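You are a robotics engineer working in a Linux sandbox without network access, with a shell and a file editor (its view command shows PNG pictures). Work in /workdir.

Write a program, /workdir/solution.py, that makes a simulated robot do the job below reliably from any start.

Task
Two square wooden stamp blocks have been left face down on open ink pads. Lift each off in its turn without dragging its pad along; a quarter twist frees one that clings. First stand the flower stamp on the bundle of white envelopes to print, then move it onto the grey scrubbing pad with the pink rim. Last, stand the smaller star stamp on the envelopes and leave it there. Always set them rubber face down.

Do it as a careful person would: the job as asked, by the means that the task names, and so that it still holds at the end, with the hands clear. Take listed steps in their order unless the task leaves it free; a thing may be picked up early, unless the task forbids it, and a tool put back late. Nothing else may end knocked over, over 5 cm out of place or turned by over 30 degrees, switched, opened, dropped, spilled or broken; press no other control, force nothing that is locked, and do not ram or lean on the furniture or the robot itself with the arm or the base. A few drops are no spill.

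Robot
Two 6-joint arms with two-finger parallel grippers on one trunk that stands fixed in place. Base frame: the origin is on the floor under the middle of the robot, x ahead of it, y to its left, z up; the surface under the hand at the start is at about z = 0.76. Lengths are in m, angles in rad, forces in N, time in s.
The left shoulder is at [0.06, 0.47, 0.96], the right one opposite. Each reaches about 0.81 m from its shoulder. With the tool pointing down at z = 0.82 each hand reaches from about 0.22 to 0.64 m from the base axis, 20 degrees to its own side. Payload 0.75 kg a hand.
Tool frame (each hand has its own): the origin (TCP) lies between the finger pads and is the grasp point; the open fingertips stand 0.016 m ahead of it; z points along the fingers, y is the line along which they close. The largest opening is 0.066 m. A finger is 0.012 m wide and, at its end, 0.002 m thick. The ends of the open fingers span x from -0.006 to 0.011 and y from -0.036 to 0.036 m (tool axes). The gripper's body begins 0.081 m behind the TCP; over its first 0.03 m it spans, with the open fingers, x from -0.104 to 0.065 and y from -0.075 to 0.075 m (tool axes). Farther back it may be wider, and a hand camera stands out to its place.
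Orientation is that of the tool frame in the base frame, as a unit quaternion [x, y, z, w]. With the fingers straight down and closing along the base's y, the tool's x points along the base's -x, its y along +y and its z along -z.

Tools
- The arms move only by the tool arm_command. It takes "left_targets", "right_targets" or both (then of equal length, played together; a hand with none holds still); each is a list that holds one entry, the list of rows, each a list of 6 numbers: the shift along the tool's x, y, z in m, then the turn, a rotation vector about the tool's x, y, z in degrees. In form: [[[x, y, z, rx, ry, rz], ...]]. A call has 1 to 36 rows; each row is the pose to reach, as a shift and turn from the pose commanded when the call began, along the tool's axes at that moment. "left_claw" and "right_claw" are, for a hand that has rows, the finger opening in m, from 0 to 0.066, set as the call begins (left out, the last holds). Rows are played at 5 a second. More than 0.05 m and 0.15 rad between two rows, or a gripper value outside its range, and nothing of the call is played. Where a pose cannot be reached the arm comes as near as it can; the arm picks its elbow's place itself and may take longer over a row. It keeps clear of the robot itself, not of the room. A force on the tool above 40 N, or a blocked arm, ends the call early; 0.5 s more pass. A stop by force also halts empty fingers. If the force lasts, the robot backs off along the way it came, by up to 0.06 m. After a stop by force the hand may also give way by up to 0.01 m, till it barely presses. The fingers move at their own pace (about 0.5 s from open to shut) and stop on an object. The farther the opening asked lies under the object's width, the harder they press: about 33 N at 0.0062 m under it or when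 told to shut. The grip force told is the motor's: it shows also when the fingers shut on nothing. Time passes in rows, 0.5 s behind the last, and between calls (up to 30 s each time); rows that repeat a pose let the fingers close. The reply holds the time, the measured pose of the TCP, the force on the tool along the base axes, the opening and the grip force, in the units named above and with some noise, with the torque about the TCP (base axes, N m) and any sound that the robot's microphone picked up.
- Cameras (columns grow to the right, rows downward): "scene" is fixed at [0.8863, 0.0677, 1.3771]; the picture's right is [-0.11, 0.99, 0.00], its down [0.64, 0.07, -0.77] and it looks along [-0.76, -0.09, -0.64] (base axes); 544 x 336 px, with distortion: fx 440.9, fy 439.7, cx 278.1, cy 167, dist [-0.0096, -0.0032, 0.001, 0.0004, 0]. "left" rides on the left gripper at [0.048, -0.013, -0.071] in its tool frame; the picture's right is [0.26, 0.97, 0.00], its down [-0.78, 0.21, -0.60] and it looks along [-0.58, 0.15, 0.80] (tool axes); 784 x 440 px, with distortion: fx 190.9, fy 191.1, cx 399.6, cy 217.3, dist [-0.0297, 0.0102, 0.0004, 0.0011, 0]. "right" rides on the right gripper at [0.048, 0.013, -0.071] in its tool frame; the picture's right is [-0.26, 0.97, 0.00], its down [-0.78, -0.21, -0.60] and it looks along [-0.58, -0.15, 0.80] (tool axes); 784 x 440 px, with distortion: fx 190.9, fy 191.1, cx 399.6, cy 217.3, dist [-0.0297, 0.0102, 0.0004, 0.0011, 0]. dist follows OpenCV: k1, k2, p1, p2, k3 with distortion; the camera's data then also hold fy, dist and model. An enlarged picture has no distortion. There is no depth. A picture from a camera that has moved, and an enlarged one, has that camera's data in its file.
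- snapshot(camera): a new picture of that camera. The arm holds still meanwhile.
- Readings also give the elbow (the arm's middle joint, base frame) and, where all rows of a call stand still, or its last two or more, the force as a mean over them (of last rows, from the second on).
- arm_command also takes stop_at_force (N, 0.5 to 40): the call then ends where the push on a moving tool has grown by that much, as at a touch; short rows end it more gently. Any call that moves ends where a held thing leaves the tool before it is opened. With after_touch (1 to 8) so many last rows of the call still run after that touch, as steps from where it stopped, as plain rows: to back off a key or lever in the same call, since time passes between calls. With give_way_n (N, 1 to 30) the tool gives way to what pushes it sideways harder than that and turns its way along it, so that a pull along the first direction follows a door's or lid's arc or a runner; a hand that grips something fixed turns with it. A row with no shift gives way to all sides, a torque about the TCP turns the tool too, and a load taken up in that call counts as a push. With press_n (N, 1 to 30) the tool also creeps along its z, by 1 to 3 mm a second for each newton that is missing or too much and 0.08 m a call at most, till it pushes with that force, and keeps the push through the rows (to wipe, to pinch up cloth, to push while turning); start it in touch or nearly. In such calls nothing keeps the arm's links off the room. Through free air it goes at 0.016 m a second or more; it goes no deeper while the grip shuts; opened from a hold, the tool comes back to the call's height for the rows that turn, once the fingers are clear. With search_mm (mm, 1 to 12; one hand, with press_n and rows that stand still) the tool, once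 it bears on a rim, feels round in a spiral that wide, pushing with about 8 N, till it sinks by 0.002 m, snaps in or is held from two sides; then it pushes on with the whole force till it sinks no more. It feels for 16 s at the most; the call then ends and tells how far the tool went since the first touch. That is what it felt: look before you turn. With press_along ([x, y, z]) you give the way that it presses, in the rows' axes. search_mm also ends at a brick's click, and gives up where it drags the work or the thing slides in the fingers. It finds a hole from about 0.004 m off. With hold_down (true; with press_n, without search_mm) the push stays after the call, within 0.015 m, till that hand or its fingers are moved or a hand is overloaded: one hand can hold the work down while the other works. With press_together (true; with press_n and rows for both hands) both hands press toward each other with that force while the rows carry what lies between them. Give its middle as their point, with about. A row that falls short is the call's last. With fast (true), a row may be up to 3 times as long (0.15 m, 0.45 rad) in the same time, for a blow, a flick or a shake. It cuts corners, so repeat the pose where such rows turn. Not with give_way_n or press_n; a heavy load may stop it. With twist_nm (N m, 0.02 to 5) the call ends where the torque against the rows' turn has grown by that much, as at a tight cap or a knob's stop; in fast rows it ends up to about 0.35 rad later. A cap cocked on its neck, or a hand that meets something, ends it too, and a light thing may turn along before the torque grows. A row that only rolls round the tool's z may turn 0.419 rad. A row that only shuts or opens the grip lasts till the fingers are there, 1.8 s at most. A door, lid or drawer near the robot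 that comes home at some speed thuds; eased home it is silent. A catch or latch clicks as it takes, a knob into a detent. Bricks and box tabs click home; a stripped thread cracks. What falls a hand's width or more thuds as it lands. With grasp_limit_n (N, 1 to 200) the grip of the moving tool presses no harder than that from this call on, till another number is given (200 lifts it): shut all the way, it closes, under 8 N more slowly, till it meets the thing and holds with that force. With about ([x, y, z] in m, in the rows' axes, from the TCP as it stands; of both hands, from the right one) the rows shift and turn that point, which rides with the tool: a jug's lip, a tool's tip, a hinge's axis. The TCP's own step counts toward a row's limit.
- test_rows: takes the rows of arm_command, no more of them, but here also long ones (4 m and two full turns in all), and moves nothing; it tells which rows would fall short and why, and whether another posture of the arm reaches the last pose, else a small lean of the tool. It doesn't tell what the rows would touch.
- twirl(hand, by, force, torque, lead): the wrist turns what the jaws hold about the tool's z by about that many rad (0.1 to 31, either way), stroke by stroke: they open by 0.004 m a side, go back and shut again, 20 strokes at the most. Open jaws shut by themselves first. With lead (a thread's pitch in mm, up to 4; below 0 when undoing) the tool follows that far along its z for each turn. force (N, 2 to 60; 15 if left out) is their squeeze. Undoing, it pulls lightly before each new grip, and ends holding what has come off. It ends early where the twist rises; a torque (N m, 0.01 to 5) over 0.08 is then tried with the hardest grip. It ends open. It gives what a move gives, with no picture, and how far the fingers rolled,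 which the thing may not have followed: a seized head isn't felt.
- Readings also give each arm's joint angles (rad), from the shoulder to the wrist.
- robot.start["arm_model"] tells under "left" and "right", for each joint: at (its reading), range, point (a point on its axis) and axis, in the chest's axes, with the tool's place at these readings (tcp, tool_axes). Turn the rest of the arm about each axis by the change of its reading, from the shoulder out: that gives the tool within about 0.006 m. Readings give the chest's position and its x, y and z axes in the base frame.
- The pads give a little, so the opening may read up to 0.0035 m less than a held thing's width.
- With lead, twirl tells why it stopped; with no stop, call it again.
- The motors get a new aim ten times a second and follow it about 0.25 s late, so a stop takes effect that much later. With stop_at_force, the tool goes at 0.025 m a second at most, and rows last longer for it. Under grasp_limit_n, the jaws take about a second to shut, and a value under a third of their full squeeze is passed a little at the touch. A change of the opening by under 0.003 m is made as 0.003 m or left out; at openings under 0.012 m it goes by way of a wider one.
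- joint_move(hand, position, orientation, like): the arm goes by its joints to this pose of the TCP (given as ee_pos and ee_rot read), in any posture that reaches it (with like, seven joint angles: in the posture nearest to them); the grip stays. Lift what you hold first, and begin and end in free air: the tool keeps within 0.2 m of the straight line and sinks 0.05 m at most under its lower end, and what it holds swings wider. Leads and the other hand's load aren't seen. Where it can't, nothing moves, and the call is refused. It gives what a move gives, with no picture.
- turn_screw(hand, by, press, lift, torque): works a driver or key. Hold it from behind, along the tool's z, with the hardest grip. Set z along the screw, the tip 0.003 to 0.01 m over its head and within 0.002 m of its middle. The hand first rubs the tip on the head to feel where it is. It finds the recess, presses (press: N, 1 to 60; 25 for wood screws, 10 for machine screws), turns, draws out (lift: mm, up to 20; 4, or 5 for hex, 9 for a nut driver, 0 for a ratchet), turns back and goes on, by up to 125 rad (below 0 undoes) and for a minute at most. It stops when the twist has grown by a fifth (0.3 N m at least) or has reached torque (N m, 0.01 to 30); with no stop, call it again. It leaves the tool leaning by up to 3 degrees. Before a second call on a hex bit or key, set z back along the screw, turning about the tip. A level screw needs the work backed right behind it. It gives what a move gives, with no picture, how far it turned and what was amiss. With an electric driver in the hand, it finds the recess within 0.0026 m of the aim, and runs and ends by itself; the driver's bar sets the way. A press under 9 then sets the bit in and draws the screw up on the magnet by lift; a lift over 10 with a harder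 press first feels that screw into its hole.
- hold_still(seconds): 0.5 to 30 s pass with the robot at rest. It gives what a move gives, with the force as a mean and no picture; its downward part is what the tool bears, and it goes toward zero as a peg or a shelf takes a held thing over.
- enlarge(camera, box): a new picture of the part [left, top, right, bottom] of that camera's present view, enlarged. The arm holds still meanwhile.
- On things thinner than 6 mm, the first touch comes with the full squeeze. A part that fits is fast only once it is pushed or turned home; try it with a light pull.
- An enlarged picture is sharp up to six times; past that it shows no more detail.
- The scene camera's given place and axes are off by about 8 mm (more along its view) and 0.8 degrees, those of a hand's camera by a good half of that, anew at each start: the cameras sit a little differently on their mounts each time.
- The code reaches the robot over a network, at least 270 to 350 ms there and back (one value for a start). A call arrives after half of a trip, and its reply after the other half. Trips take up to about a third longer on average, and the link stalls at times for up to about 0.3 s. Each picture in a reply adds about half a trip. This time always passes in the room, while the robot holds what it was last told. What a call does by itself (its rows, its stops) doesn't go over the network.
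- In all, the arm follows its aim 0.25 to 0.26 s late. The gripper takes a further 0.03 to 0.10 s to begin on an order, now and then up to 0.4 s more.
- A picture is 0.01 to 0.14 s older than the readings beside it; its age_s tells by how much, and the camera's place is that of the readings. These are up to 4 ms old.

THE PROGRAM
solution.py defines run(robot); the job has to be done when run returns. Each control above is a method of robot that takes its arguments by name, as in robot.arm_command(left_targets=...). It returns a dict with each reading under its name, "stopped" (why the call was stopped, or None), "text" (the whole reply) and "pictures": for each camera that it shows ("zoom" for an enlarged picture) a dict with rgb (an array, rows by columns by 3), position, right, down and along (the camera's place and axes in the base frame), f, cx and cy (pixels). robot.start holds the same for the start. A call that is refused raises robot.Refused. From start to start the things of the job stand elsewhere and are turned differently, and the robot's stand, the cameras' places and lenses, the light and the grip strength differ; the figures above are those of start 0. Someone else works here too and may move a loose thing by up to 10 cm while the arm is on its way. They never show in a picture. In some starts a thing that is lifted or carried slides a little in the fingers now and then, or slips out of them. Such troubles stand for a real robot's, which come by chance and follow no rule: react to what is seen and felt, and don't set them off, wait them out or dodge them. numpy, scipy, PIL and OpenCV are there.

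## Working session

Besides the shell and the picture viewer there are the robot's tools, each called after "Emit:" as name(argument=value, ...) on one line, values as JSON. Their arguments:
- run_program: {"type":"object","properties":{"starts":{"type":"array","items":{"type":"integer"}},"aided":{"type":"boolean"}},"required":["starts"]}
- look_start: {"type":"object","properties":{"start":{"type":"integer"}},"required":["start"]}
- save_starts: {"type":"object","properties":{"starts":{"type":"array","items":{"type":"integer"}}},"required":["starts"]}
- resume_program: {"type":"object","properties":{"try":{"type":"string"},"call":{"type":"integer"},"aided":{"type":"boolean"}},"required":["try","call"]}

Start 0 reads:
clock: 0.0
left_ee_pos: [0.3146, 0.163, 1.0542]
left_ee_rot: [0.001, 1.0, 0.005, -0.004]
left_contact_force: [0.1, 0.6, 0.8]
left_wrist_torque: [-0.01, -0.05, 0.0]
left_width: 0.0661
left_finger_force: 0.1
left_joint angles: [0.878, 0.141, 0.0, 1.41, 0.0, 1.602, 0.876]
left_elbow: [0.125, 0.3919, 1.2489]
right_ee_pos: [0.3359, -0.1114, 1.0435]
right_ee_rot: [0.001, 1.0, -0.005, -0.003]
right_contact_force: [-0.2, 0.0, -0.1]
right_wrist_torque: [-0.02, 0.02, 0.01]
right_width: 0.0661
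right_finger_force: 0.0
right_joint angles: [0.915, 0.339, 0.0, 1.168, 0.0, 1.649, 0.915]
right_elbow: [0.155, -0.347, 1.2229]
chest position: [0.0001, 0.0, 0.9598]
chest axes: [[1.0, -0.0002, 0.0], [0.0002, 1.0, 0.0], [0.0, 0.0, 1.0]]
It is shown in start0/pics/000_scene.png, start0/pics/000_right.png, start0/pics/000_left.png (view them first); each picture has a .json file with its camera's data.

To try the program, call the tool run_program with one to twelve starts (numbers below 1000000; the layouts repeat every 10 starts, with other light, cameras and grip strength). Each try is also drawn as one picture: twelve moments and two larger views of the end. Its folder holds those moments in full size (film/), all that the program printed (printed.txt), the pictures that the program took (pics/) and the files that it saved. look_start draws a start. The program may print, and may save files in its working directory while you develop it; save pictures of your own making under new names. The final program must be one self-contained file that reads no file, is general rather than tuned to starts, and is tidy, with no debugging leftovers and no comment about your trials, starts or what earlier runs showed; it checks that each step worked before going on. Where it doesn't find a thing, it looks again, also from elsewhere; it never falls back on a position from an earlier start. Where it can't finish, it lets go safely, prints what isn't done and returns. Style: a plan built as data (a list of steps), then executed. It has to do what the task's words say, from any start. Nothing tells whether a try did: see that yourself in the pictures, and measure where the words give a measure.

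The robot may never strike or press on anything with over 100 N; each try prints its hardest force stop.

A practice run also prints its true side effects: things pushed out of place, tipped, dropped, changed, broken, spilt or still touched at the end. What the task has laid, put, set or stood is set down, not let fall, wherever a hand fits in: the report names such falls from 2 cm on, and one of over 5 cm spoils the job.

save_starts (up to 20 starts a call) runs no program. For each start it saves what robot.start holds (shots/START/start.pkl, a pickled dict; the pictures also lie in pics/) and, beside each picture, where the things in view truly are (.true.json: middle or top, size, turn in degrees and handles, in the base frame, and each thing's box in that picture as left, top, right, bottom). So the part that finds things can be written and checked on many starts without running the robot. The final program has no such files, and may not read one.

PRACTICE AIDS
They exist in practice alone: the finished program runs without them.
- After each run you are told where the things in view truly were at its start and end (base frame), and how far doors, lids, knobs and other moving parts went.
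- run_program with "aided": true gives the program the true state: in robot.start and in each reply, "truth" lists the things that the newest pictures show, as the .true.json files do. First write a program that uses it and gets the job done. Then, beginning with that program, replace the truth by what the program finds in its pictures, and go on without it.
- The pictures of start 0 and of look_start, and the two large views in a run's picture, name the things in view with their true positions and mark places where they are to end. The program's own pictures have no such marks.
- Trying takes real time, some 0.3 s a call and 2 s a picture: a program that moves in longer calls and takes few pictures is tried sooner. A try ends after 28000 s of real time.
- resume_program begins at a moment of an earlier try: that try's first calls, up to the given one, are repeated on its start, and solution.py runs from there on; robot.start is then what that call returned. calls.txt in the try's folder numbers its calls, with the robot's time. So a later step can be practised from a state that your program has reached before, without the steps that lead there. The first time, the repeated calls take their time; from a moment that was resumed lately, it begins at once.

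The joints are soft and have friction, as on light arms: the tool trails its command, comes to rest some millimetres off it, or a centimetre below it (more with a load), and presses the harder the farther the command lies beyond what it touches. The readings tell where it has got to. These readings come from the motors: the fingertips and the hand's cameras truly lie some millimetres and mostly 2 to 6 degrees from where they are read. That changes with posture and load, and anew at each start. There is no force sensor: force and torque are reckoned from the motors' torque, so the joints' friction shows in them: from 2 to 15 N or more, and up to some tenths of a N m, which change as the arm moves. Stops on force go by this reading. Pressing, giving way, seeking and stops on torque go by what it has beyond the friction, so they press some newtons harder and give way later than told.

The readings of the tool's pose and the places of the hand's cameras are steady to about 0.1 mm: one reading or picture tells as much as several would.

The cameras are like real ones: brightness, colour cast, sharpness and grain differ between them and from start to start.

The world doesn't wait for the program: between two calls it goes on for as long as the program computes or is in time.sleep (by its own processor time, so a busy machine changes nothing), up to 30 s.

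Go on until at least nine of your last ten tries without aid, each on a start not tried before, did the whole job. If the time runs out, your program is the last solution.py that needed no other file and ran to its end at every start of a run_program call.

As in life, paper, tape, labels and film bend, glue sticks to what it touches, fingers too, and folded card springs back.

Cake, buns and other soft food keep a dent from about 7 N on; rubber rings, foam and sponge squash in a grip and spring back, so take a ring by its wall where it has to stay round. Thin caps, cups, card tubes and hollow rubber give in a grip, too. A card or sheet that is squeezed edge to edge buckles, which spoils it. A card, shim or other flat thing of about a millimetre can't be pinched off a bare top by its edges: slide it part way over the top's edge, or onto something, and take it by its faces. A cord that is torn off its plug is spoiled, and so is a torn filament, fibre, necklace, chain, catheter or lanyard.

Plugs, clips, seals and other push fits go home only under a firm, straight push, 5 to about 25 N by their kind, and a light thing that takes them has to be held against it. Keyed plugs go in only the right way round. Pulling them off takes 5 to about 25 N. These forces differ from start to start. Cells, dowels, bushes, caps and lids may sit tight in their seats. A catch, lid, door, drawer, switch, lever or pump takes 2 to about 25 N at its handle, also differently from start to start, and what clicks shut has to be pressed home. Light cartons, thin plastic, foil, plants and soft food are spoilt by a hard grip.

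```bash
cd /workdir; ls -laR . | head -50; for f in start0/pics/*.json; do echo $f; cat $f; echo; done; nproc; free -g; python3 -c "import cv2, numpy, scipy; print(cv2.__version__, numpy.__version__, scipy.__version__)"
```

```text
.:
total 16
drwxr-xr-x  4 agent agent 4096 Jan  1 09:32 .
drwxr-xr-x 22 root  root  4096 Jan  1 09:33 ..
drwxr-xr-x  2 agent agent 4096 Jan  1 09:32 pics
drwxr-xr-x  3 agent agent 4096 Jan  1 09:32 start0

./pics:
total 8
drwxr-xr-x 2 agent agent 4096 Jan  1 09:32 .
drwxr-xr-x 4 agent agent 4096 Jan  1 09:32 ..

./start0:
total 12
drwxr-xr-x 3 agent agent 4096 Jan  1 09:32 .
drwxr-xr-x 4 agent agent 4096 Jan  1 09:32 ..
drwxr-xr-x 2 agent agent 4096 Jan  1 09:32 pics

./start0/pics:
total 1128
drwxr-xr-x 2 agent agent   4096 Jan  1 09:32 .
drwxr-xr-x 3 agent agent   4096 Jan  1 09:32 ..
-rw-r--r-- 1 agent agent    274 Jan  1  1970 000_left.json
-rw-r--r-- 1 agent agent 496313 Jan  1  1970 000_left.png
-rw-r--r-- 1 agent agent    279 Jan  1  1970 000_right.json
-rw-r--r-- 1 agent agent 400740 Jan  1  1970 000_right.png
-rw-r--r-- 1 agent agent    276 Jan  1  1970 000_scene.json
-rw-r--r-- 1 agent agent 231599 Jan  1  1970 000_scene.png
start0/pics/000_left.json
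{"position": [0.2668, 0.1494, 1.125], "right": [-0.2566, 0.9664, 0.0127], "down": [0.781, 0.1996, 0.5918], "along": [0.5693, 0.1617, -0.8061], "f": 190.9, "cx": 399.6, "cy": 217.3, "fy": 191.1, "dist": [-0.0297, 0.0102, 0.0004, 0.0011, 0], "model": "radial", "age_s": 0.024}
start0/pics/000_right.json
{"position": [0.2885, -0.0984, 1.1142], "right": [0.2554, 0.9668, -0.0112], "down": [0.7812, -0.1995, 0.5916], "along": [0.5697, -0.1599, -0.8062], "f": 190.9, "cx": 399.6, "cy": 217.3, "fy": 191.1, "dist": [-0.0297, 0.0102, 0.0004, 0.0011, 0], "model": "radial", "age_s": 0.018}
start0/pics/000_scene.json
{"position": [0.8863, 0.0677, 1.3771], "right": [-0.1125, 0.9937, 0.0], "down": [0.6374, 0.0721, -0.7672], "along": [-0.7623, -0.0863, -0.6415], "f": 440.9, "cx": 278.1, "cy": 167.0, "fy": 439.7, "dist": [-0.0096, -0.0032, 0.001, 0.0004, 0], "model": "radial", "age_s": 0.025}
2
               total        used        free      shared  buff/cache   available
Mem:               3           0           3           0           0           3
Swap:              0           0           0
4.12.0 2.3.5 1.16.1
```

View /workdir/start0/pics/000_scene.png

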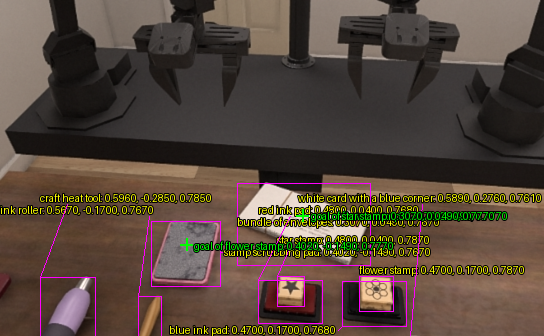

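View /workdir/start0/pics/000_right.png

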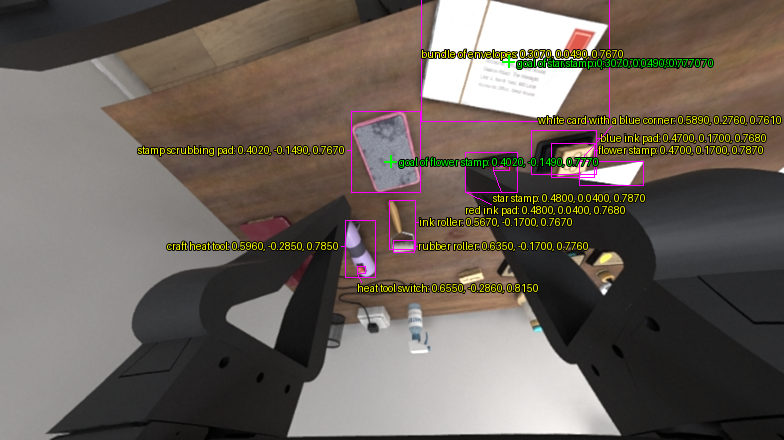

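View /workdir/start0/pics/000_left.png

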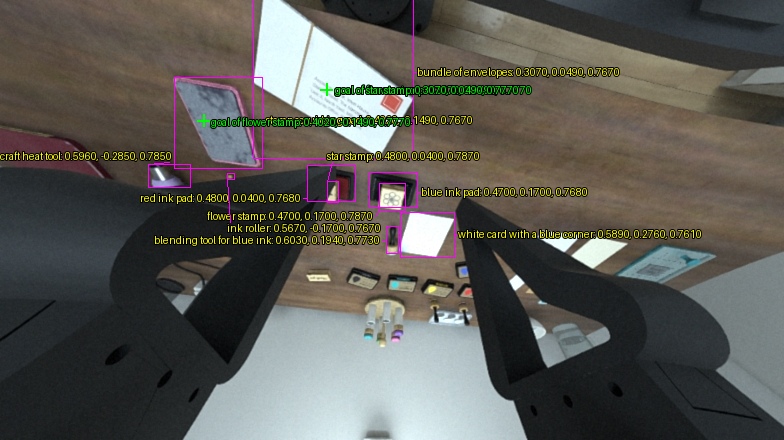

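Emit:
save_starts(starts=[0,1,2,3,4,5,6,7,8,9,10,11,12,13,14,15,16,17,18,19])

```text
shots/0: start.pkl, pics/000_scene.true.json, pics/000_right.true.json, pics/000_left.true.json
shots/1: start.pkl, pics/000_scene.true.json, pics/000_right.true.json, pics/000_left.true.json
shots/2: start.pkl, pics/000_scene.true.json, pics/000_right.true.json, pics/000_left.true.json
shots/3: start.pkl, pics/000_scene.true.json, pics/000_right.true.json, pics/000_left.true.json
shots/4: start.pkl, pics/000_scene.true.json, pics/000_right.true.json, pics/000_left.true.json
shots/5: start.pkl, pics/000_scene.true.json, pics/000_right.true.json, pics/000_left.true.json
shots/6: start.pkl, pics/000_scene.true.json, pics/000_right.true.json, pics/000_left.true.json
shots/7: start.pkl, pics/000_scene.true.json, pics/000_right.true.json, pics/000_left.true.json
shots/8: start.pkl, pics/000_scene.true.json, pics/000_right.true.json, pics/000_left.true.json
shots/9: start.pkl, pics/000_scene.true.json, pics/000_right.true.json, pics/000_left.true.json
shots/10: start.pkl, pics/000_scene.true.json, pics/000_right.true.json, pics/000_left.true.json
shots/11: start.pkl, pics/000_scene.true.json, pics/000_right.true.json, pics/000_left.true.json
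shots/12: start.pkl, pics/000_scene.true.json, pics/000_right.true.json, pics/000_left.true.json
shots/13: start.pkl, pics/000_scene.true.json, pics/000_right.true.json, pics/000_left.true.json
shots/14: start.pkl, pics/000_scene.true.json, pics/000_right.true.json, pics/000_left.true.json
shots/15: start.pkl, pics/000_scene.true.json, pics/000_right.true.json, pics/000_left.true.json
shots/16: start.pkl, pics/000_scene.true.json, pics/000_right.true.json, pics/000_left.true.json
shots/17: start.pkl, pics/000_scene.true.json, pics/000_right.true.json, pics/000_left.true.json
shots/18: start.pkl, pics/000_scene.true.json, pics/000_right.true.json, pics/000_left.true.json
shots/19: start.pkl, pics/000_scene.true.json, pics/000_right.true.json, pics/000_left.true.json
```

```bash
cd /workdir; ls shots/0 shots/0/pics; cat shots/0/pics/000_left.true.json; echo; python3 -c "
import pickle
d=pickle.load(open('shots/0/start.pkl','rb'))
for k,v in d.items():
    if k=='pictures':
        for c,p in v.items():
            print(c,{a:(b if a!='rgb' else b.shape) for a,b in p.items()})
    else: print(k,v)
"
```

```text
shots/0:
pics
start.pkl

shots/0/pics:
000_left.json
000_left.png
000_left.true.json
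000_right.json
000_right.png
000_right.true.json
000_scene.json
000_scene.png
000_scene.true.json
{"time_s": 0.0, "things": [{"name": "flower stamp", "centre": [0.47, 0.17, 0.787], "size": [0.046, 0.046, 0.024], "yaw": -90.0, "tilt": 0, "foot_top_z": [0.775, 0.799], "box": [379, 183, 405, 210]}, {"name": "bundle of envelopes", "centre": [0.307, 0.049, 0.767], "size": [0.224, 0.114, 0.014], "yaw": 69.0, "tilt": 0, "foot_top_z": [0.76, 0.774], "box": [253, -12, 413, 158]}, {"name": "stamp scrubbing pad", "centre": [0.402, -0.149, 0.767], "size": [0.135, 0.095, 0.014], "yaw": 3.0, "tilt": 0, "foot_top_z": [0.76, 0.774], "box": [174, 77, 262, 168]}, {"name": "star stamp", "centre": [0.48, 0.04, 0.787], "size": [0.038, 0.038, 0.024], "yaw": -90.0, "tilt": 0, "foot_top_z": [0.775, 0.799], "box": [327, 181, 338, 202]}, {"name": "blue ink pad", "centre": [0.47, 0.17, 0.768], "size": [0.096, 0.069, 0.016], "yaw": -90.0, "tilt": 0, "foot_top_z": [0.76, 0.775], "box": [369, 172, 417, 207]}, {"name": "red ink pad", "centre": [0.48, 0.04, 0.768], "size": [0.096, 0.069, 0.016], "yaw": -90.0, "tilt": 0, "foot_top_z": [0.76, 0.775], "box": [307, 165, 355, 201]}, {"name": "ink roller", "centre": [0.567, -0.17, 0.767], "size": [0.062, 0.137, 0.018], "yaw": -90.0, "tilt": 2, "foot_top_z": [0.755, 0.778], "box": [227, 173, 234, 179]}, {"name": "rubber roller", "centre": [0.635, -0.17, 0.776], "moves": "turns", "axis": [0.0, -1.0, 0.0], "pivot": [0.635, -0.17, 0.776], "now": 1.8, "shut_open": [0.0, 360.0]}, {"name": "blending tool for blue ink", "centre": [0.603, 0.194, 0.773], "size": [0.031, 0.031, 0.072], "yaw": -84.0, "tilt": 99, "foot_top_z": [0.75, 0.795], "box": [386, 226, 398, 253]}, {"name": "craft heat tool", "centre": [0.596, -0.285, 0.785], "size": [0.06, 0.204, 0.053], "yaw": -90.0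, "tilt": 1, "foot_top_z": [0.758, 0.812], "box": [148, 164, 190, 187]}, {"name": "white card with a blue corner", "centre": [0.589, 0.276, 0.761], "corners": [[0.659, 0.222, 0.76], [0.659, 0.33, 0.76], [0.52, 0.331, 0.76], [0.519, 0.223, 0.76]], "top_z": 0.761, "own_corners": [[0.52, 0.331, 0.76], [0.519, 0.223, 0.76], [0.659, 0.222, 0.76], [0.659, 0.33, 0.76]], "lies_open": 1.0, "box": [400, 212, 454, 257]}, {"name": "heat tool switch", "centre": [0.655, -0.286, 0.815], "moves": "turns", "axis": [0.0, -1.0, -0.01], "pivot": [0.655, -0.286, 0.812], "now": -12.0, "shut_open": [-12.0, 12.0]}]}
stopped None
text clock: 0.0
left_ee_pos: [0.3146, 0.163, 1.0542]
left_ee_rot: [0.001, 1.0, 0.005, -0.004]
left_contact_force: [0.1, 0.6, 0.8]
left_wrist_torque: [-0.01, -0.05, 0.0]
left_width: 0.0661
left_finger_force: 0.1
left_joint angles: [0.878, 0.141, 0.0, 1.41, 0.0, 1.602, 0.876]
left_elbow: [0.125, 0.3919, 1.2489]
right_ee_pos: [0.3359, -0.1114, 1.0435]
right_ee_rot: [0.001, 1.0, -0.005, -0.003]
right_contact_force: [-0.2, 0.0, -0.1]
right_wrist_torque: [-0.02, 0.02, 0.01]
right_width: 0.0661
right_finger_force: 0.0
right_joint angles: [0.915, 0.339, 0.0, 1.168, 0.0, 1.649, 0.915]
right_elbow: [0.155, -0.347, 1.2229]
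chest position: [0.0001, 0.0, 0.9598]
chest axes: [[1.0, -0.0002, 0.0], [0.0002, 1.0, 0.0], [0.0, 0.0, 1.0]]
clock 0.0
left_ee_pos [0.3146, 0.163, 1.0542]
left_ee_rot [0.001, 1.0, 0.005, -0.004]
left_contact_force [0.1, 0.6, 0.8]
left_wrist_torque [-0.01, -0.05, 0.0]
left_width 0.0661
left_finger_force 0.1
left_joint angles [0.878, 0.141, 0.0, 1.41, 0.0, 1.602, 0.876]
left_elbow [0.125, 0.3919, 1.2489]
right_ee_pos [0.3359, -0.1114, 1.0435]
right_ee_rot [0.001, 1.0, -0.005, -0.003]
right_contact_force [-0.2, 0.0, -0.1]
right_wrist_torque [-0.02, 0.02, 0.01]
right_width 0.0661
right_finger_force 0.0
right_joint angles [0.915, 0.339, 0.0, 1.168, 0.0, 1.649, 0.915]
right_elbow [0.155, -0.347, 1.2229]
chest position [0.0001, 0.0, 0.9598]
chest axes [[1.0, -0.0002, 0.0], [0.0002, 1.0, 0.0], [0.0, 0.0, 1.0]]
scene {'position': array([0.8863, 0.0677, 1.3771]), 'right': array([-0.1125,  0.9937,  0.    ]), 'down': array([ 0.6374,  0.0721, -0.7672]), 'along': array([-0.7623, -0.0863, -0.6415]), 'f': 440.9, 'cx': 278.1, 'cy': 167.0, 'fy': 439.7, 'dist': array([-0.0096, -0.0032,  0.001 ,  0.0004,  0.    ]), 'model': 'radial', 'age_s': 0.025, 'rgb': (336, 544, 3)}
right {'position': array([ 0.2885, -0.0984,  1.1142]), 'right': array([ 0.2554,  0.9668, -0.0112]), 'down': array([ 0.7812, -0.1995,  0.5916]), 'along': array([ 0.5697, -0.1599, -0.8062]), 'f': 190.9, 'cx': 399.6, 'cy': 217.3, 'fy': 191.1, 'dist': array([-0.0297,  0.0102,  0.0004,  0.0011,  0.    ]), 'model': 'radial', 'age_s': 0.018, 'rgb': (440, 784, 3)}
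left {'position': array([0.2668, 0.1494, 1.125 ]), 'right': array([-0.2566,  0.9664,  0.0127]), 'down': array([0.781 , 0.1996, 0.5918]), 'along': array([ 0.5693,  0.1617, -0.8061]), 'f': 190.9, 'cx': 399.6, 'cy': 217.3, 'fy': 191.1, 'dist': array([-0.0297,  0.0102,  0.0004,  0.0011,  0.    ]), 'model': 'radial', 'age_s': 0.024, 'rgb': (440, 784, 3)}
arm_model {'left': {'at': [0.8786, 0.14207, 0.0, 1.41092, -0.00017, 1.60169, 0.87616], 'range': [[-3.05433, 3.05433], [-1.81514, 1.22173], [0.0, 0.0], [0.03491, 3.10669], [-3.05433, 3.05433], [-1.8326, 2.19911], [-3.05433, 3.05433]], 'point': [[0.06, 0.47, -0.048], [0.06, 0.47, 0.0], [0.06, 0.47, 0.0], [0.1247, 0.3919, 0.2885], [0.2523, 0.238, 0.2921], [0.3162, 0.161, 0.2939], [0.3153, 0.1621, 0.1892]], 'axis': [[0.0, 0.0, -1.0], [0.7699, 0.6382, 0.0], [0.0, 0.0, 0.0], [0.7699, 0.6382, 0.0], [-0.6381, 0.7698, -0.0179], [0.7699, 0.6382, 0.0001], [0.0082, -0.0101, 0.9999]], 'slides': [False, False, False, False, False, False, False], 'tcp': [0.3146, 0.163, 0.0942], 'tool_axes': [[-1.0, 0.0016, 0.0075], [0.0017, 0.9999, 0.0101], [-0.0074, 0.0101, -0.9999]]}, 'right': {'at': [0.91473, 0.33772, 0.0, 1.16693, 0.00087, 1.64986, 0.91525], 'range': [[-3.05433, 3.05433], [-1.81514, 1.22173], [0.0, 0.0], [0.03491, 3.10669], [-3.05433, 3.05433], [-1.8326, 2.19911], [-3.05433, 3.05433]], 'point': [[0.06, -0.47, -0.048], [0.06, -0.47, 0.0], [0.06, -0.47, 0.0], [0.1549, -0.3467, 0.2633], [0.2767, -0.1886, 0.2765], [0.3375, -0.1095, 0.2831], [0.3367, -0.1105, 0.1784]], 'axis': [[0.0, 0.0, 1.0], [-0.7923, 0.6101, 0.0], [0.0, 0.0, 0.0], [-0.7923, 0.6101, 0.0], [0.6087, 0.7906, 0.0661], [-0.7924, 0.61, 0.0008], [-0.0085, -0.0097, -0.9999]], 'slides': [False, False, False, False, False, False, False], 'tcp': [0.3359, -0.1115, 0.0834], 'tool_axes':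 [[-1.0, 0.0014, 0.0077], [0.0014, 1.0, -0.0097], [-0.0077, -0.0097, -0.9999]]}}
```

```bash
cd /workdir; mkdir -p view; cat > mont.py <<'E'
import sys,cv2,numpy as np
def mont(files,out,cols,scale=1.0):
    ims=[cv2.imread(f) for f in files]
    h=max(i.shape[0] for i in ims); w=max(i.shape[1] for i in ims)
    ims=[cv2.copyMakeBorder(i,0,h-i.shape[0],0,w-i.shape[1],0) for i in ims]
    while len(ims)%cols: ims.append(np.zeros_like(ims[0]))
    m=np.vstack([np.hstack(ims[i:i+cols]) for i in range(0,len(ims),cols)])
    if scale!=1: m=cv2.resize(m,None,fx=scale,fy=scale,interpolation=cv2.INTER_AREA if scale<1 else cv2.INTER_CUBIC)
    cv2.imwrite(out,m)
if __name__=='__main__':
    mont(sys.argv[4:],sys.argv[1],int(sys.argv[2]),float(sys.argv[3]))
E
python3 mont.py view/scenes.png 3 1 $(for i in 0 1 2 3 4 5 6 7 8 9 10 11; do echo shots/$i/pics/000_scene.png; done)
```

```text
(no output)
```

View /workdir/view/scenes.png

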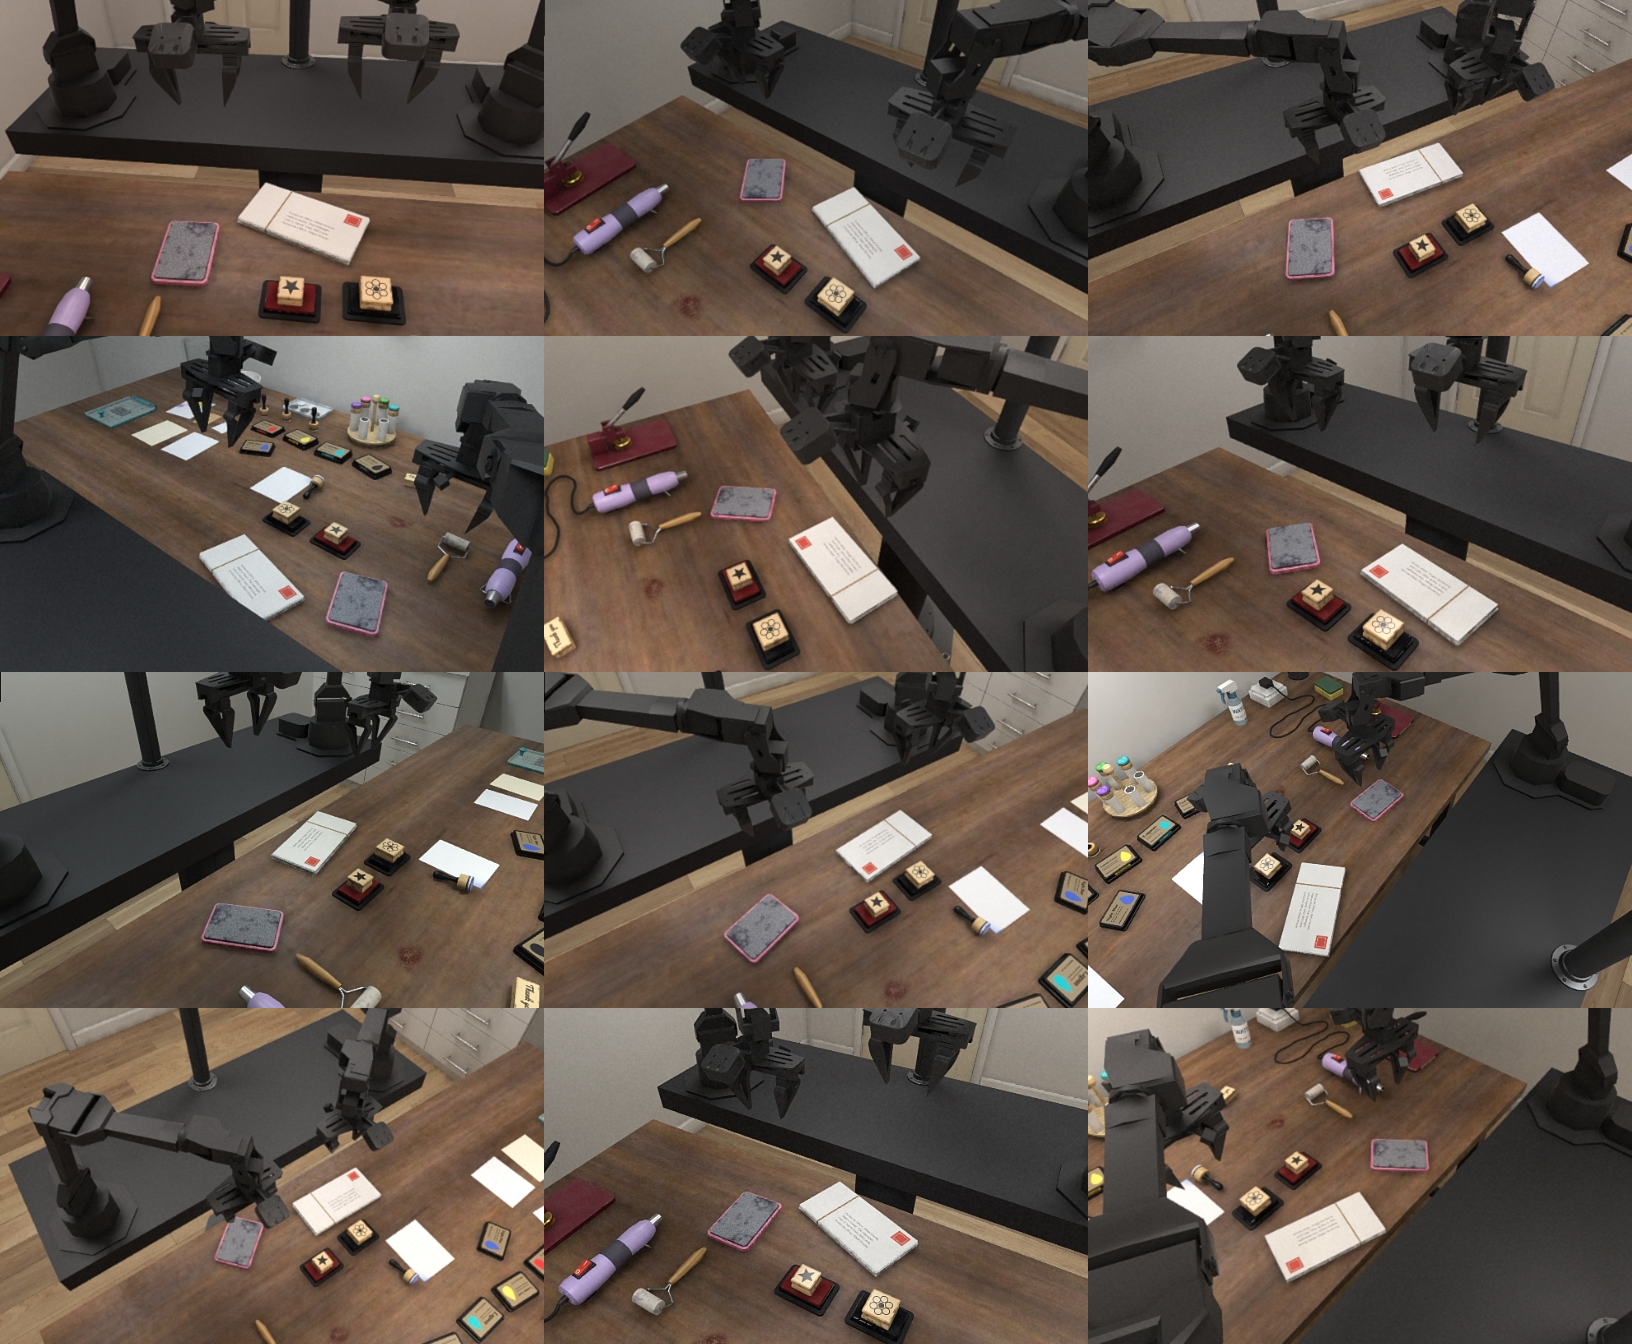

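```bash
cd /workdir; cat > truth.py <<'E'
import json,pickle,glob,numpy as np
def truth(s):
    T={}
    for c in ('scene','left','right'):
        for t in json.load(open(f'shots/{s}/pics/000_{c}.true.json'))['things']:
            T.setdefault(t['name'],t)
    return T
if __name__=='__main__':
  for s in range(20):
    T=truth(s); d=pickle.load(open(f'shots/{s}/start.pkl','rb'))
    print(s,'L',d['left_ee_pos'],d['left_ee_rot'],'R',d['right_ee_pos'],d['right_ee_rot'],'chest',d['chest position'],'cam',d['pictures']['scene']['position'],d['pictures']['scene']['f'],d['pictures']['left']['f'],d['pictures']['left']['rgb'].shape,d['pictures']['scene']['rgb'].shape)
    for n in ['flower stamp','star stamp','blue ink pad','red ink pad','bundle of envelopes','stamp scrubbing pad']:
        t=T.get(n)
        if t: print('    ',n,t['centre'],t['size'],t['yaw'],t['foot_top_z'])
E
python3 truth.py
```

```text
0 L [0.3146, 0.163, 1.0542] [0.001, 1.0, 0.005, -0.004] R [0.3359, -0.1114, 1.0435] [0.001, 1.0, -0.005, -0.003] chest [0.0001, 0.0, 0.9598] cam [0.8863 0.0677 1.3771] 440.9 190.9 (440, 784, 3) (336, 544, 3)
     flower stamp [0.47, 0.17, 0.787] [0.046, 0.046, 0.024] -90.0 [0.775, 0.799]
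     star stamp [0.48, 0.04, 0.787] [0.038, 0.038, 0.024] -90.0 [0.775, 0.799]
     blue ink pad [0.47, 0.17, 0.768] [0.096, 0.069, 0.016] -90.0 [0.76, 0.775]
     red ink pad [0.48, 0.04, 0.768] [0.096, 0.069, 0.016] -90.0 [0.76, 0.775]
     bundle of envelopes [0.307, 0.049, 0.767] [0.224, 0.114, 0.014] 69.0 [0.76, 0.774]
     stamp scrubbing pad [0.402, -0.149, 0.767] [0.135, 0.095, 0.014] 3.0 [0.76, 0.774]
1 L [0.3431, 0.239, 1.0483] [0.0, 1.0, 0.003, -0.005] R [0.3277, -0.1333, 1.03] [0.0, 1.0, -0.004, -0.003] chest [-0.0001, -0.0, 0.9599] cam [0.7333 0.3551 1.4243] 387.8 190.9 (440, 784, 3) (336, 544, 3)
     flower stamp [0.47, 0.17, 0.787] [0.046, 0.046, 0.024] -90.0 [0.775, 0.799]
     star stamp [0.48, 0.04, 0.787] [0.038, 0.038, 0.024] -90.0 [0.775, 0.799]
     blue ink pad [0.47, 0.17, 0.768] [0.096, 0.069, 0.016] -90.0 [0.76, 0.775]
     red ink pad [0.48, 0.04, 0.768] [0.096, 0.069, 0.016] -90.0 [0.76, 0.775]
     bundle of envelopes [0.311, 0.123, 0.767] [0.224, 0.114, 0.014] 71.0 [0.76, 0.774]
     stamp scrubbing pad [0.328, -0.147, 0.767] [0.135, 0.095, 0.014] -142.0 [0.76, 0.774]
2 L [0.3668, 0.2005, 1.0077] [0.0, 1.0, 0.004, -0.005] R [0.3465, -0.0711, 1.0074] [-0.001, 1.0, -0.006, -0.004] chest [-0.0, -0.0, 0.9601] cam [ 0.7547 -0.2296  1.4796] 383.9 190.9 (440, 784, 3) (336, 544, 3)
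     flower stamp [0.47, 0.17, 0.787] [0.046, 0.046, 0.024] -90.0 [0.775, 0.799]
     star stamp [0.48, 0.04, 0.787] [0.038, 0.038, 0.024] -90.0 [0.775, 0.799]
     blue ink pad [0.47, 0.17, 0.768] [0.096, 0.069, 0.016] -90.0 [0.76, 0.775]
     red ink pad [0.48, 0.04, 0.768] [0.096, 0.069, 0.016] -90.0 [0.76, 0.775]
     bundle of envelopes [0.292, 0.139, 0.767] [0.224, 0.114, 0.014] -94.0 [0.76, 0.774]
     stamp scrubbing pad [0.359, -0.15, 0.767] [0.135, 0.095, 0.014] -24.0 [0.76, 0.774]
3 L [0.283, 0.0635, 1.069] [0.0, 1.0, 0.005, -0.004] R [0.4329, -0.2906, 0.982] [-0.001, 1.0, -0.004, -0.005] chest [-0.0, 0.0, 0.9599] cam [-0.1742 -0.4354  1.4053] 445.0 190.9 (440, 784, 3) (336, 544, 3)
     flower stamp [0.47, 0.07, 0.787] [0.046, 0.046, 0.024] -90.0 [0.775, 0.799]
     star stamp [0.48, -0.06, 0.787] [0.038, 0.038, 0.024] -90.0 [0.775, 0.799]
     blue ink pad [0.47, 0.07, 0.768] [0.096, 0.069, 0.016] -90.0 [0.76, 0.775]
     red ink pad [0.48, -0.06, 0.768] [0.096, 0.069, 0.016] -90.0 [0.76, 0.775]
     bundle of envelopes [0.281, 0.014, 0.767] [0.224, 0.114, 0.014] -106.0 [0.76, 0.774]
     stamp scrubbing pad [0.362, -0.19, 0.767] [0.135, 0.095, 0.014] -160.0 [0.76, 0.774]
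4 L [0.3007, 0.1876, 1.0784] [0.0, 1.0, 0.005, -0.003] R [0.2829, -0.0632, 1.0486] [-0.002, 1.0, -0.004, -0.003] chest [0.0002, 0.0, 0.9601] cam [0.5326 0.4907 1.4772] 413.7 190.9 (440, 784, 3) (336, 544, 3)
     flower stamp [0.47, 0.17, 0.787] [0.046, 0.046, 0.024] -90.0 [0.775, 0.799]
     star stamp [0.48, 0.04, 0.787] [0.038, 0.038, 0.024] -90.0 [0.775, 0.799]
     blue ink pad [0.47, 0.17, 0.768] [0.096, 0.069, 0.016] -90.0 [0.76, 0.775]
     red ink pad [0.48, 0.04, 0.768] [0.096, 0.069, 0.016] -90.0 [0.76, 0.775]
     bundle of envelopes [0.29, 0.095, 0.767] [0.224, 0.114, 0.014] -84.0 [0.76, 0.774]
     stamp scrubbing pad [0.401, -0.155, 0.767] [0.135, 0.095, 0.014] 147.0 [0.76, 0.774]
5 L [0.3087, 0.1743, 1.0645] [0.001, 1.0, 0.005, -0.003] R [0.342, -0.0901, 1.0256] [0.0, 1.0, -0.005, -0.004] chest [-0.0002, -0.0001, 0.9601] cam [0.8378 0.4345 1.3354] 445.0 190.9 (440, 784, 3) (336, 544, 3)
     flower stamp [0.47, 0.17, 0.787] [0.046, 0.046, 0.024] -90.0 [0.775, 0.799]
     star stamp [0.48, 0.04, 0.787] [0.038, 0.038, 0.024] -90.0 [0.775, 0.799]
     blue ink pad [0.47, 0.17, 0.768] [0.096, 0.069, 0.016] -90.0 [0.76, 0.775]
     red ink pad [0.48, 0.04, 0.768] [0.096, 0.069, 0.016] -90.0 [0.76, 0.775]
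     bundle of envelopes [0.336, 0.165, 0.767] [0.224, 0.114, 0.014] -98.0 [0.76, 0.774]
     stamp scrubbing pad [0.402, -0.107, 0.767] [0.135, 0.095, 0.014] -128.0 [0.76, 0.774]
6 L [0.364, 0.2061, 0.9915] [0.0, 1.0, 0.004, -0.004] R [0.2802, -0.0747, 1.0702] [-0.001, 1.0, -0.005, -0.003] chest [0.0, 0.0, 0.96] cam [ 0.7772 -0.4952  1.3159] 388.6 190.9 (440, 784, 3) (336, 544, 3)
     flower stamp [0.47, 0.17, 0.787] [0.046, 0.046, 0.024] -90.0 [0.775, 0.799]
     star stamp [0.48, 0.04, 0.787] [0.038, 0.038, 0.024] -90.0 [0.775, 0.799]
     blue ink pad [0.47, 0.17, 0.768] [0.096, 0.069, 0.016] -90.0 [0.76, 0.775]
     red ink pad [0.48, 0.04, 0.768] [0.096, 0.069, 0.016] -90.0 [0.76, 0.775]
     bundle of envelopes [0.31, 0.113, 0.767] [0.224, 0.114, 0.014] -79.0 [0.76, 0.774]
     stamp scrubbing pad [0.386, -0.189, 0.767] [0.135, 0.095, 0.014] 34.0 [0.76, 0.774]
7 L [0.3618, 0.2092, 1.0357] [0.001, 1.0, 0.004, -0.005] R [0.3359, -0.1124, 1.0017] [0.0, 1.0, -0.005, -0.003] chest [-0.0, -0.0, 0.9602] cam [ 0.7634 -0.287   1.4975] 382.4 190.9 (440, 784, 3) (336, 544, 3)
     flower stamp [0.47, 0.17, 0.787] [0.046, 0.046, 0.024] -90.0 [0.775, 0.799]
     star stamp [0.48, 0.04, 0.787] [0.038, 0.038, 0.024] -90.0 [0.775, 0.799]
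     blue ink pad [0.47, 0.17, 0.768] [0.096, 0.069, 0.016] -90.0 [0.76, 0.775]
     red ink pad [0.48, 0.04, 0.768] [0.096, 0.069, 0.016] -90.0 [0.76, 0.775]
     bundle of envelopes [0.345, 0.175, 0.767] [0.224, 0.114, 0.014] -84.0 [0.76, 0.774]
     stamp scrubbing pad [0.384, -0.184, 0.767] [0.135, 0.095, 0.014] 107.0 [0.76, 0.774]
8 L [0.3529, 0.2246, 1.011] [0.001, 1.0, 0.004, -0.004] R [0.3461, -0.0739, 0.9865] [0.0, 1.0, -0.005, -0.004] chest [-0.0, 0.0, 0.9599] cam [0.002  0.396  1.5767] 364.5 190.9 (440, 784, 3) (336, 544, 3)
     flower stamp [0.47, 0.17, 0.787] [0.046, 0.046, 0.024] -90.0 [0.775, 0.799]
     star stamp [0.48, 0.04, 0.787] [0.038, 0.038, 0.024] -90.0 [0.775, 0.799]
     blue ink pad [0.47, 0.17, 0.768] [0.096, 0.069, 0.016] -90.0 [0.76, 0.775]
     red ink pad [0.48, 0.04, 0.768] [0.096, 0.069, 0.016] -90.0 [0.76, 0.775]
     bundle of envelopes [0.317, 0.179, 0.767] [0.224, 0.114, 0.014] 118.0 [0.76, 0.774]
     stamp scrubbing pad [0.384, -0.178, 0.767] [0.135, 0.095, 0.014] 83.0 [0.76, 0.774]
9 L [0.3426, 0.0901, 1.0136] [0.001, 1.0, 0.006, -0.004] R [0.371, -0.1924, 1.0296] [-0.001, 1.0, -0.004, -0.005] chest [0.0001, -0.0001, 0.9601] cam [ 0.8004 -0.4046  1.8206] 445.0 190.9 (440, 784, 3) (336, 544, 3)
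     flower stamp [0.47, 0.07, 0.787] [0.046, 0.046, 0.024] -90.0 [0.775, 0.799]
     star stamp [0.48, -0.06, 0.787] [0.038, 0.038, 0.024] -90.0 [0.775, 0.799]
     blue ink pad [0.47, 0.07, 0.768] [0.096, 0.069, 0.016] -90.0 [0.76, 0.775]
     red ink pad [0.48, -0.06, 0.768] [0.096, 0.069, 0.016] -90.0 [0.76, 0.775]
     bundle of envelopes [0.35, 0.096, 0.767] [0.224, 0.114, 0.014] 88.0 [0.76, 0.774]
     stamp scrubbing pad [0.302, -0.192, 0.767] [0.135, 0.095, 0.014] -51.0 [0.76, 0.774]
10 L [0.2698, 0.1071, 1.0753] [-0.001, 1.0, 0.005, -0.002] R [0.328, -0.1327, 0.9947] [-0.001, 1.0, -0.005, -0.004] chest [-0.0, -0.0001, 0.96] cam [0.8265 0.2687 1.3773] 420.8 190.9 (440, 784, 3) (336, 544, 3)
     flower stamp [0.47, 0.17, 0.787] [0.046, 0.046, 0.024] -90.0 [0.775, 0.799]
     star stamp [0.48, 0.04, 0.787] [0.038, 0.038, 0.024] -90.0 [0.775, 0.799]
     blue ink pad [0.47, 0.17, 0.768] [0.096, 0.069, 0.016] -90.0 [0.76, 0.775]
     red ink pad [0.48, 0.04, 0.768] [0.096, 0.069, 0.016] -90.0 [0.76, 0.775]
     bundle of envelopes [0.307, 0.049, 0.767] [0.224, 0.114, 0.014] 69.0 [0.76, 0.774]
     stamp scrubbing pad [0.402, -0.149, 0.767] [0.135, 0.095, 0.014] 3.0 [0.76, 0.774]
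11 L [0.4169, 0.2649, 1.0353] [0.0, 1.0, 0.002, -0.005] R [0.3419, -0.0906, 1.0035] [0.0, 1.0, -0.005, -0.004] chest [-0.0, -0.0, 0.96] cam [-0.029   0.4021  1.5092] 413.9 190.9 (440, 784, 3) (336, 544, 3)
     flower stamp [0.47, 0.17, 0.787] [0.046, 0.046, 0.024] -90.0 [0.775, 0.799]
     star stamp [0.48, 0.04, 0.787] [0.038, 0.038, 0.024] -90.0 [0.775, 0.799]
     blue ink pad [0.47, 0.17, 0.768] [0.096, 0.069, 0.016] -90.0 [0.76, 0.775]
     red ink pad [0.48, 0.04, 0.768] [0.096, 0.069, 0.016] -90.0 [0.76, 0.775]
     bundle of envelopes [0.311, 0.123, 0.767] [0.224, 0.114, 0.014] 71.0 [0.76, 0.774]
     stamp scrubbing pad [0.328, -0.147, 0.767] [0.135, 0.095, 0.014] -142.0 [0.76, 0.774]
12 L [0.3783, 0.1774, 0.9811] [0.001, 1.0, 0.004, -0.005] R [0.3286, -0.1314, 1.0412] [-0.001, 1.0, -0.005, -0.004] chest [-0.0001, -0.0, 0.9599] cam [-0.1405 -0.4996  1.3293] 444.2 190.9 (440, 784, 3) (336, 544, 3)
     flower stamp [0.47, 0.17, 0.787] [0.046, 0.046, 0.024] -90.0 [0.775, 0.799]
     star stamp [0.48, 0.04, 0.787] [0.038, 0.038, 0.024] -90.0 [0.775, 0.799]
     blue ink pad [0.47, 0.17, 0.768] [0.096, 0.069, 0.016] -90.0 [0.76, 0.775]
     red ink pad [0.48, 0.04, 0.768] [0.096, 0.069, 0.016] -90.0 [0.76, 0.775]
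     bundle of envelopes [0.292, 0.139, 0.767] [0.224, 0.114, 0.014] -94.0 [0.76, 0.774]
     stamp scrubbing pad [0.359, -0.15, 0.767] [0.135, 0.095, 0.014] -24.0 [0.76, 0.774]
13 L [0.3386, 0.1038, 1.0497] [0.0, 1.0, 0.005, -0.004] R [0.4256, -0.272, 0.9916] [-0.001, 1.0, -0.003, -0.005] chest [-0.0, -0.0, 0.96] cam [-0.0152  0.3685  1.4664] 408.9 190.9 (440, 784, 3) (336, 544, 3)
     flower stamp [0.47, 0.07, 0.787] [0.046, 0.046, 0.024] -90.0 [0.775, 0.799]
     star stamp [0.48, -0.06, 0.787] [0.038, 0.038, 0.024] -90.0 [0.775, 0.799]
     blue ink pad [0.47, 0.07, 0.768] [0.096, 0.069, 0.016] -90.0 [0.76, 0.775]
     red ink pad [0.48, -0.06, 0.768] [0.096, 0.069, 0.016] -90.0 [0.76, 0.775]
     bundle of envelopes [0.281, 0.014, 0.767] [0.224, 0.114, 0.014] -106.0 [0.76, 0.774]
     stamp scrubbing pad [0.362, -0.19, 0.767] [0.135, 0.095, 0.014] -160.0 [0.76, 0.774]
14 L [0.3512, 0.228, 1.0725] [0.001, 1.0, 0.004, -0.003] R [0.345, -0.0771, 0.9981] [-0.001, 1.0, -0.005, -0.004] chest [0.0001, 0.0001, 0.9598] cam [ 0.8527 -0.1248  1.4526] 392.0 190.9 (440, 784, 3) (336, 544, 3)
     flower stamp [0.47, 0.17, 0.787] [0.046, 0.046, 0.024] -90.0 [0.775, 0.799]
     star stamp [0.48, 0.04, 0.787] [0.038, 0.038, 0.024] -90.0 [0.775, 0.799]
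     blue ink pad [0.47, 0.17, 0.768] [0.096, 0.069, 0.016] -90.0 [0.76, 0.775]
     red ink pad [0.48, 0.04, 0.768] [0.096, 0.069, 0.016] -90.0 [0.76, 0.775]
     bundle of envelopes [0.29, 0.095, 0.767] [0.224, 0.114, 0.014] -85.0 [0.76, 0.774]
     stamp scrubbing pad [0.401, -0.155, 0.767] [0.135, 0.095, 0.014] 147.0 [0.76, 0.774]
15 L [0.387, 0.2997, 1.0249] [0.001, 1.0, 0.003, -0.004] R [0.3373, -0.1072, 0.9995] [-0.001, 1.0, -0.004, -0.003] chest [-0.0001, 0.0001, 0.96] cam [0.8288 0.4753 1.32  ] 445.0 190.9 (440, 784, 3) (336, 544, 3)
     flower stamp [0.47, 0.17, 0.787] [0.046, 0.046, 0.024] -90.0 [0.775, 0.799]
     star stamp [0.48, 0.04, 0.787] [0.038, 0.038, 0.024] -90.0 [0.775, 0.799]
     blue ink pad [0.47, 0.17, 0.768] [0.096, 0.069, 0.016] -90.0 [0.76, 0.775]
     red ink pad [0.48, 0.04, 0.768] [0.096, 0.069, 0.016] -90.0 [0.76, 0.775]
     bundle of envelopes [0.336, 0.165, 0.767] [0.224, 0.114, 0.014] -98.0 [0.76, 0.774]
     stamp scrubbing pad [0.402, -0.107, 0.767] [0.135, 0.095, 0.014] -128.0 [0.76, 0.774]
16 L [0.3129, 0.1672, 1.0751] [0.0, 1.0, 0.004, -0.004] R [0.3387, -0.1026, 0.9731] [0.0, 1.0, -0.006, -0.004] chest [0.0, -0.0, 0.96] cam [ 0.8309 -0.314   1.4136] 383.9 190.9 (440, 784, 3) (336, 544, 3)
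     flower stamp [0.47, 0.17, 0.787] [0.046, 0.046, 0.024] -90.0 [0.775, 0.799]
     star stamp [0.48, 0.04, 0.787] [0.038, 0.038, 0.024] -90.0 [0.775, 0.799]
     blue ink pad [0.47, 0.17, 0.768] [0.096, 0.069, 0.016] -90.0 [0.76, 0.775]
     red ink pad [0.48, 0.04, 0.768] [0.096, 0.069, 0.016] -90.0 [0.76, 0.775]
     bundle of envelopes [0.31, 0.113, 0.767] [0.224, 0.114, 0.014] -79.0 [0.76, 0.774]
     stamp scrubbing pad [0.386, -0.189, 0.767] [0.135, 0.095, 0.014] 34.0 [0.76, 0.774]
17 L [0.3081, 0.1753, 1.0572] [0.001, 1.0, 0.004, -0.004] R [0.3314, -0.1252, 1.0169] [0.0, 1.0, -0.005, -0.003] chest [-0.0001, 0.0001, 0.96] cam [ 0.8836 -0.1092  1.4508] 445.0 190.9 (440, 784, 3) (336, 544, 3)
     flower stamp [0.47, 0.17, 0.787] [0.046, 0.046, 0.024] -90.0 [0.775, 0.799]
     star stamp [0.48, 0.04, 0.787] [0.038, 0.038, 0.024] -90.0 [0.775, 0.799]
     blue ink pad [0.47, 0.17, 0.768] [0.096, 0.069, 0.016] -90.0 [0.76, 0.775]
     red ink pad [0.48, 0.04, 0.768] [0.096, 0.069, 0.016] -90.0 [0.76, 0.775]
     bundle of envelopes [0.345, 0.175, 0.767] [0.224, 0.114, 0.014] -84.0 [0.76, 0.774]
     stamp scrubbing pad [0.384, -0.184, 0.767] [0.135, 0.095, 0.014] 107.0 [0.76, 0.774]
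18 L [0.4058, 0.2634, 0.9854] [0.001, 1.0, 0.004, -0.005] R [0.3381, -0.1054, 0.9996] [0.0, 1.0, -0.005, -0.003] chest [-0.0002, -0.0001, 0.9598] cam [0.8738 0.2615 1.4101] 445.0 190.9 (440, 784, 3) (336, 544, 3)
     flower stamp [0.47, 0.17, 0.787] [0.046, 0.046, 0.024] -90.0 [0.775, 0.799]
     star stamp [0.48, 0.04, 0.787] [0.038, 0.038, 0.024] -90.0 [0.775, 0.799]
     blue ink pad [0.47, 0.17, 0.768] [0.096, 0.069, 0.016] -90.0 [0.76, 0.775]
     red ink pad [0.48, 0.04, 0.768] [0.096, 0.069, 0.016] -90.0 [0.76, 0.775]
     bundle of envelopes [0.317, 0.179, 0.767] [0.224, 0.114, 0.014] 118.0 [0.76, 0.774]
     stamp scrubbing pad [0.384, -0.178, 0.767] [0.135, 0.095, 0.014] 83.0 [0.76, 0.774]
19 L [0.3852, 0.1628, 0.9776] [0.0, 1.0, 0.004, -0.003] R [0.3263, -0.1367, 0.991] [0.0, 1.0, -0.004, -0.003] chest [-0.0, -0.0, 0.96] cam [ 0.7907 -0.8123  1.5064] 445.0 190.9 (440, 784, 3) (336, 544, 3)
     flower stamp [0.47, 0.07, 0.787] [0.046, 0.046, 0.024] -90.0 [0.775, 0.799]
     star stamp [0.48, -0.06, 0.787] [0.038, 0.038, 0.024] -90.0 [0.775, 0.799]
     blue ink pad [0.47, 0.07, 0.768] [0.096, 0.069, 0.016] -90.0 [0.76, 0.775]
     red ink pad [0.48, -0.06, 0.768] [0.096, 0.069, 0.016] -90.0 [0.76, 0.775]
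     bundle of envelopes [0.35, 0.096, 0.767] [0.224, 0.114, 0.014] 88.0 [0.76, 0.774]
     stamp scrubbing pad [0.302, -0.192, 0.767] [0.135, 0.095, 0.014] -51.0 [0.76, 0.774]
```

```bash
cd /workdir; python3 mont.py view/lefts.png 2 1 $(for i in 1 3 8 9 11 12; do echo shots/$i/pics/000_left.png; done); python3 mont.py view/scenes2.png 3 1 $(for i in 12 13 14 15 16 17 18 19; do echo shots/$i/pics/000_scene.png; done)
```

```text
(no output)
```

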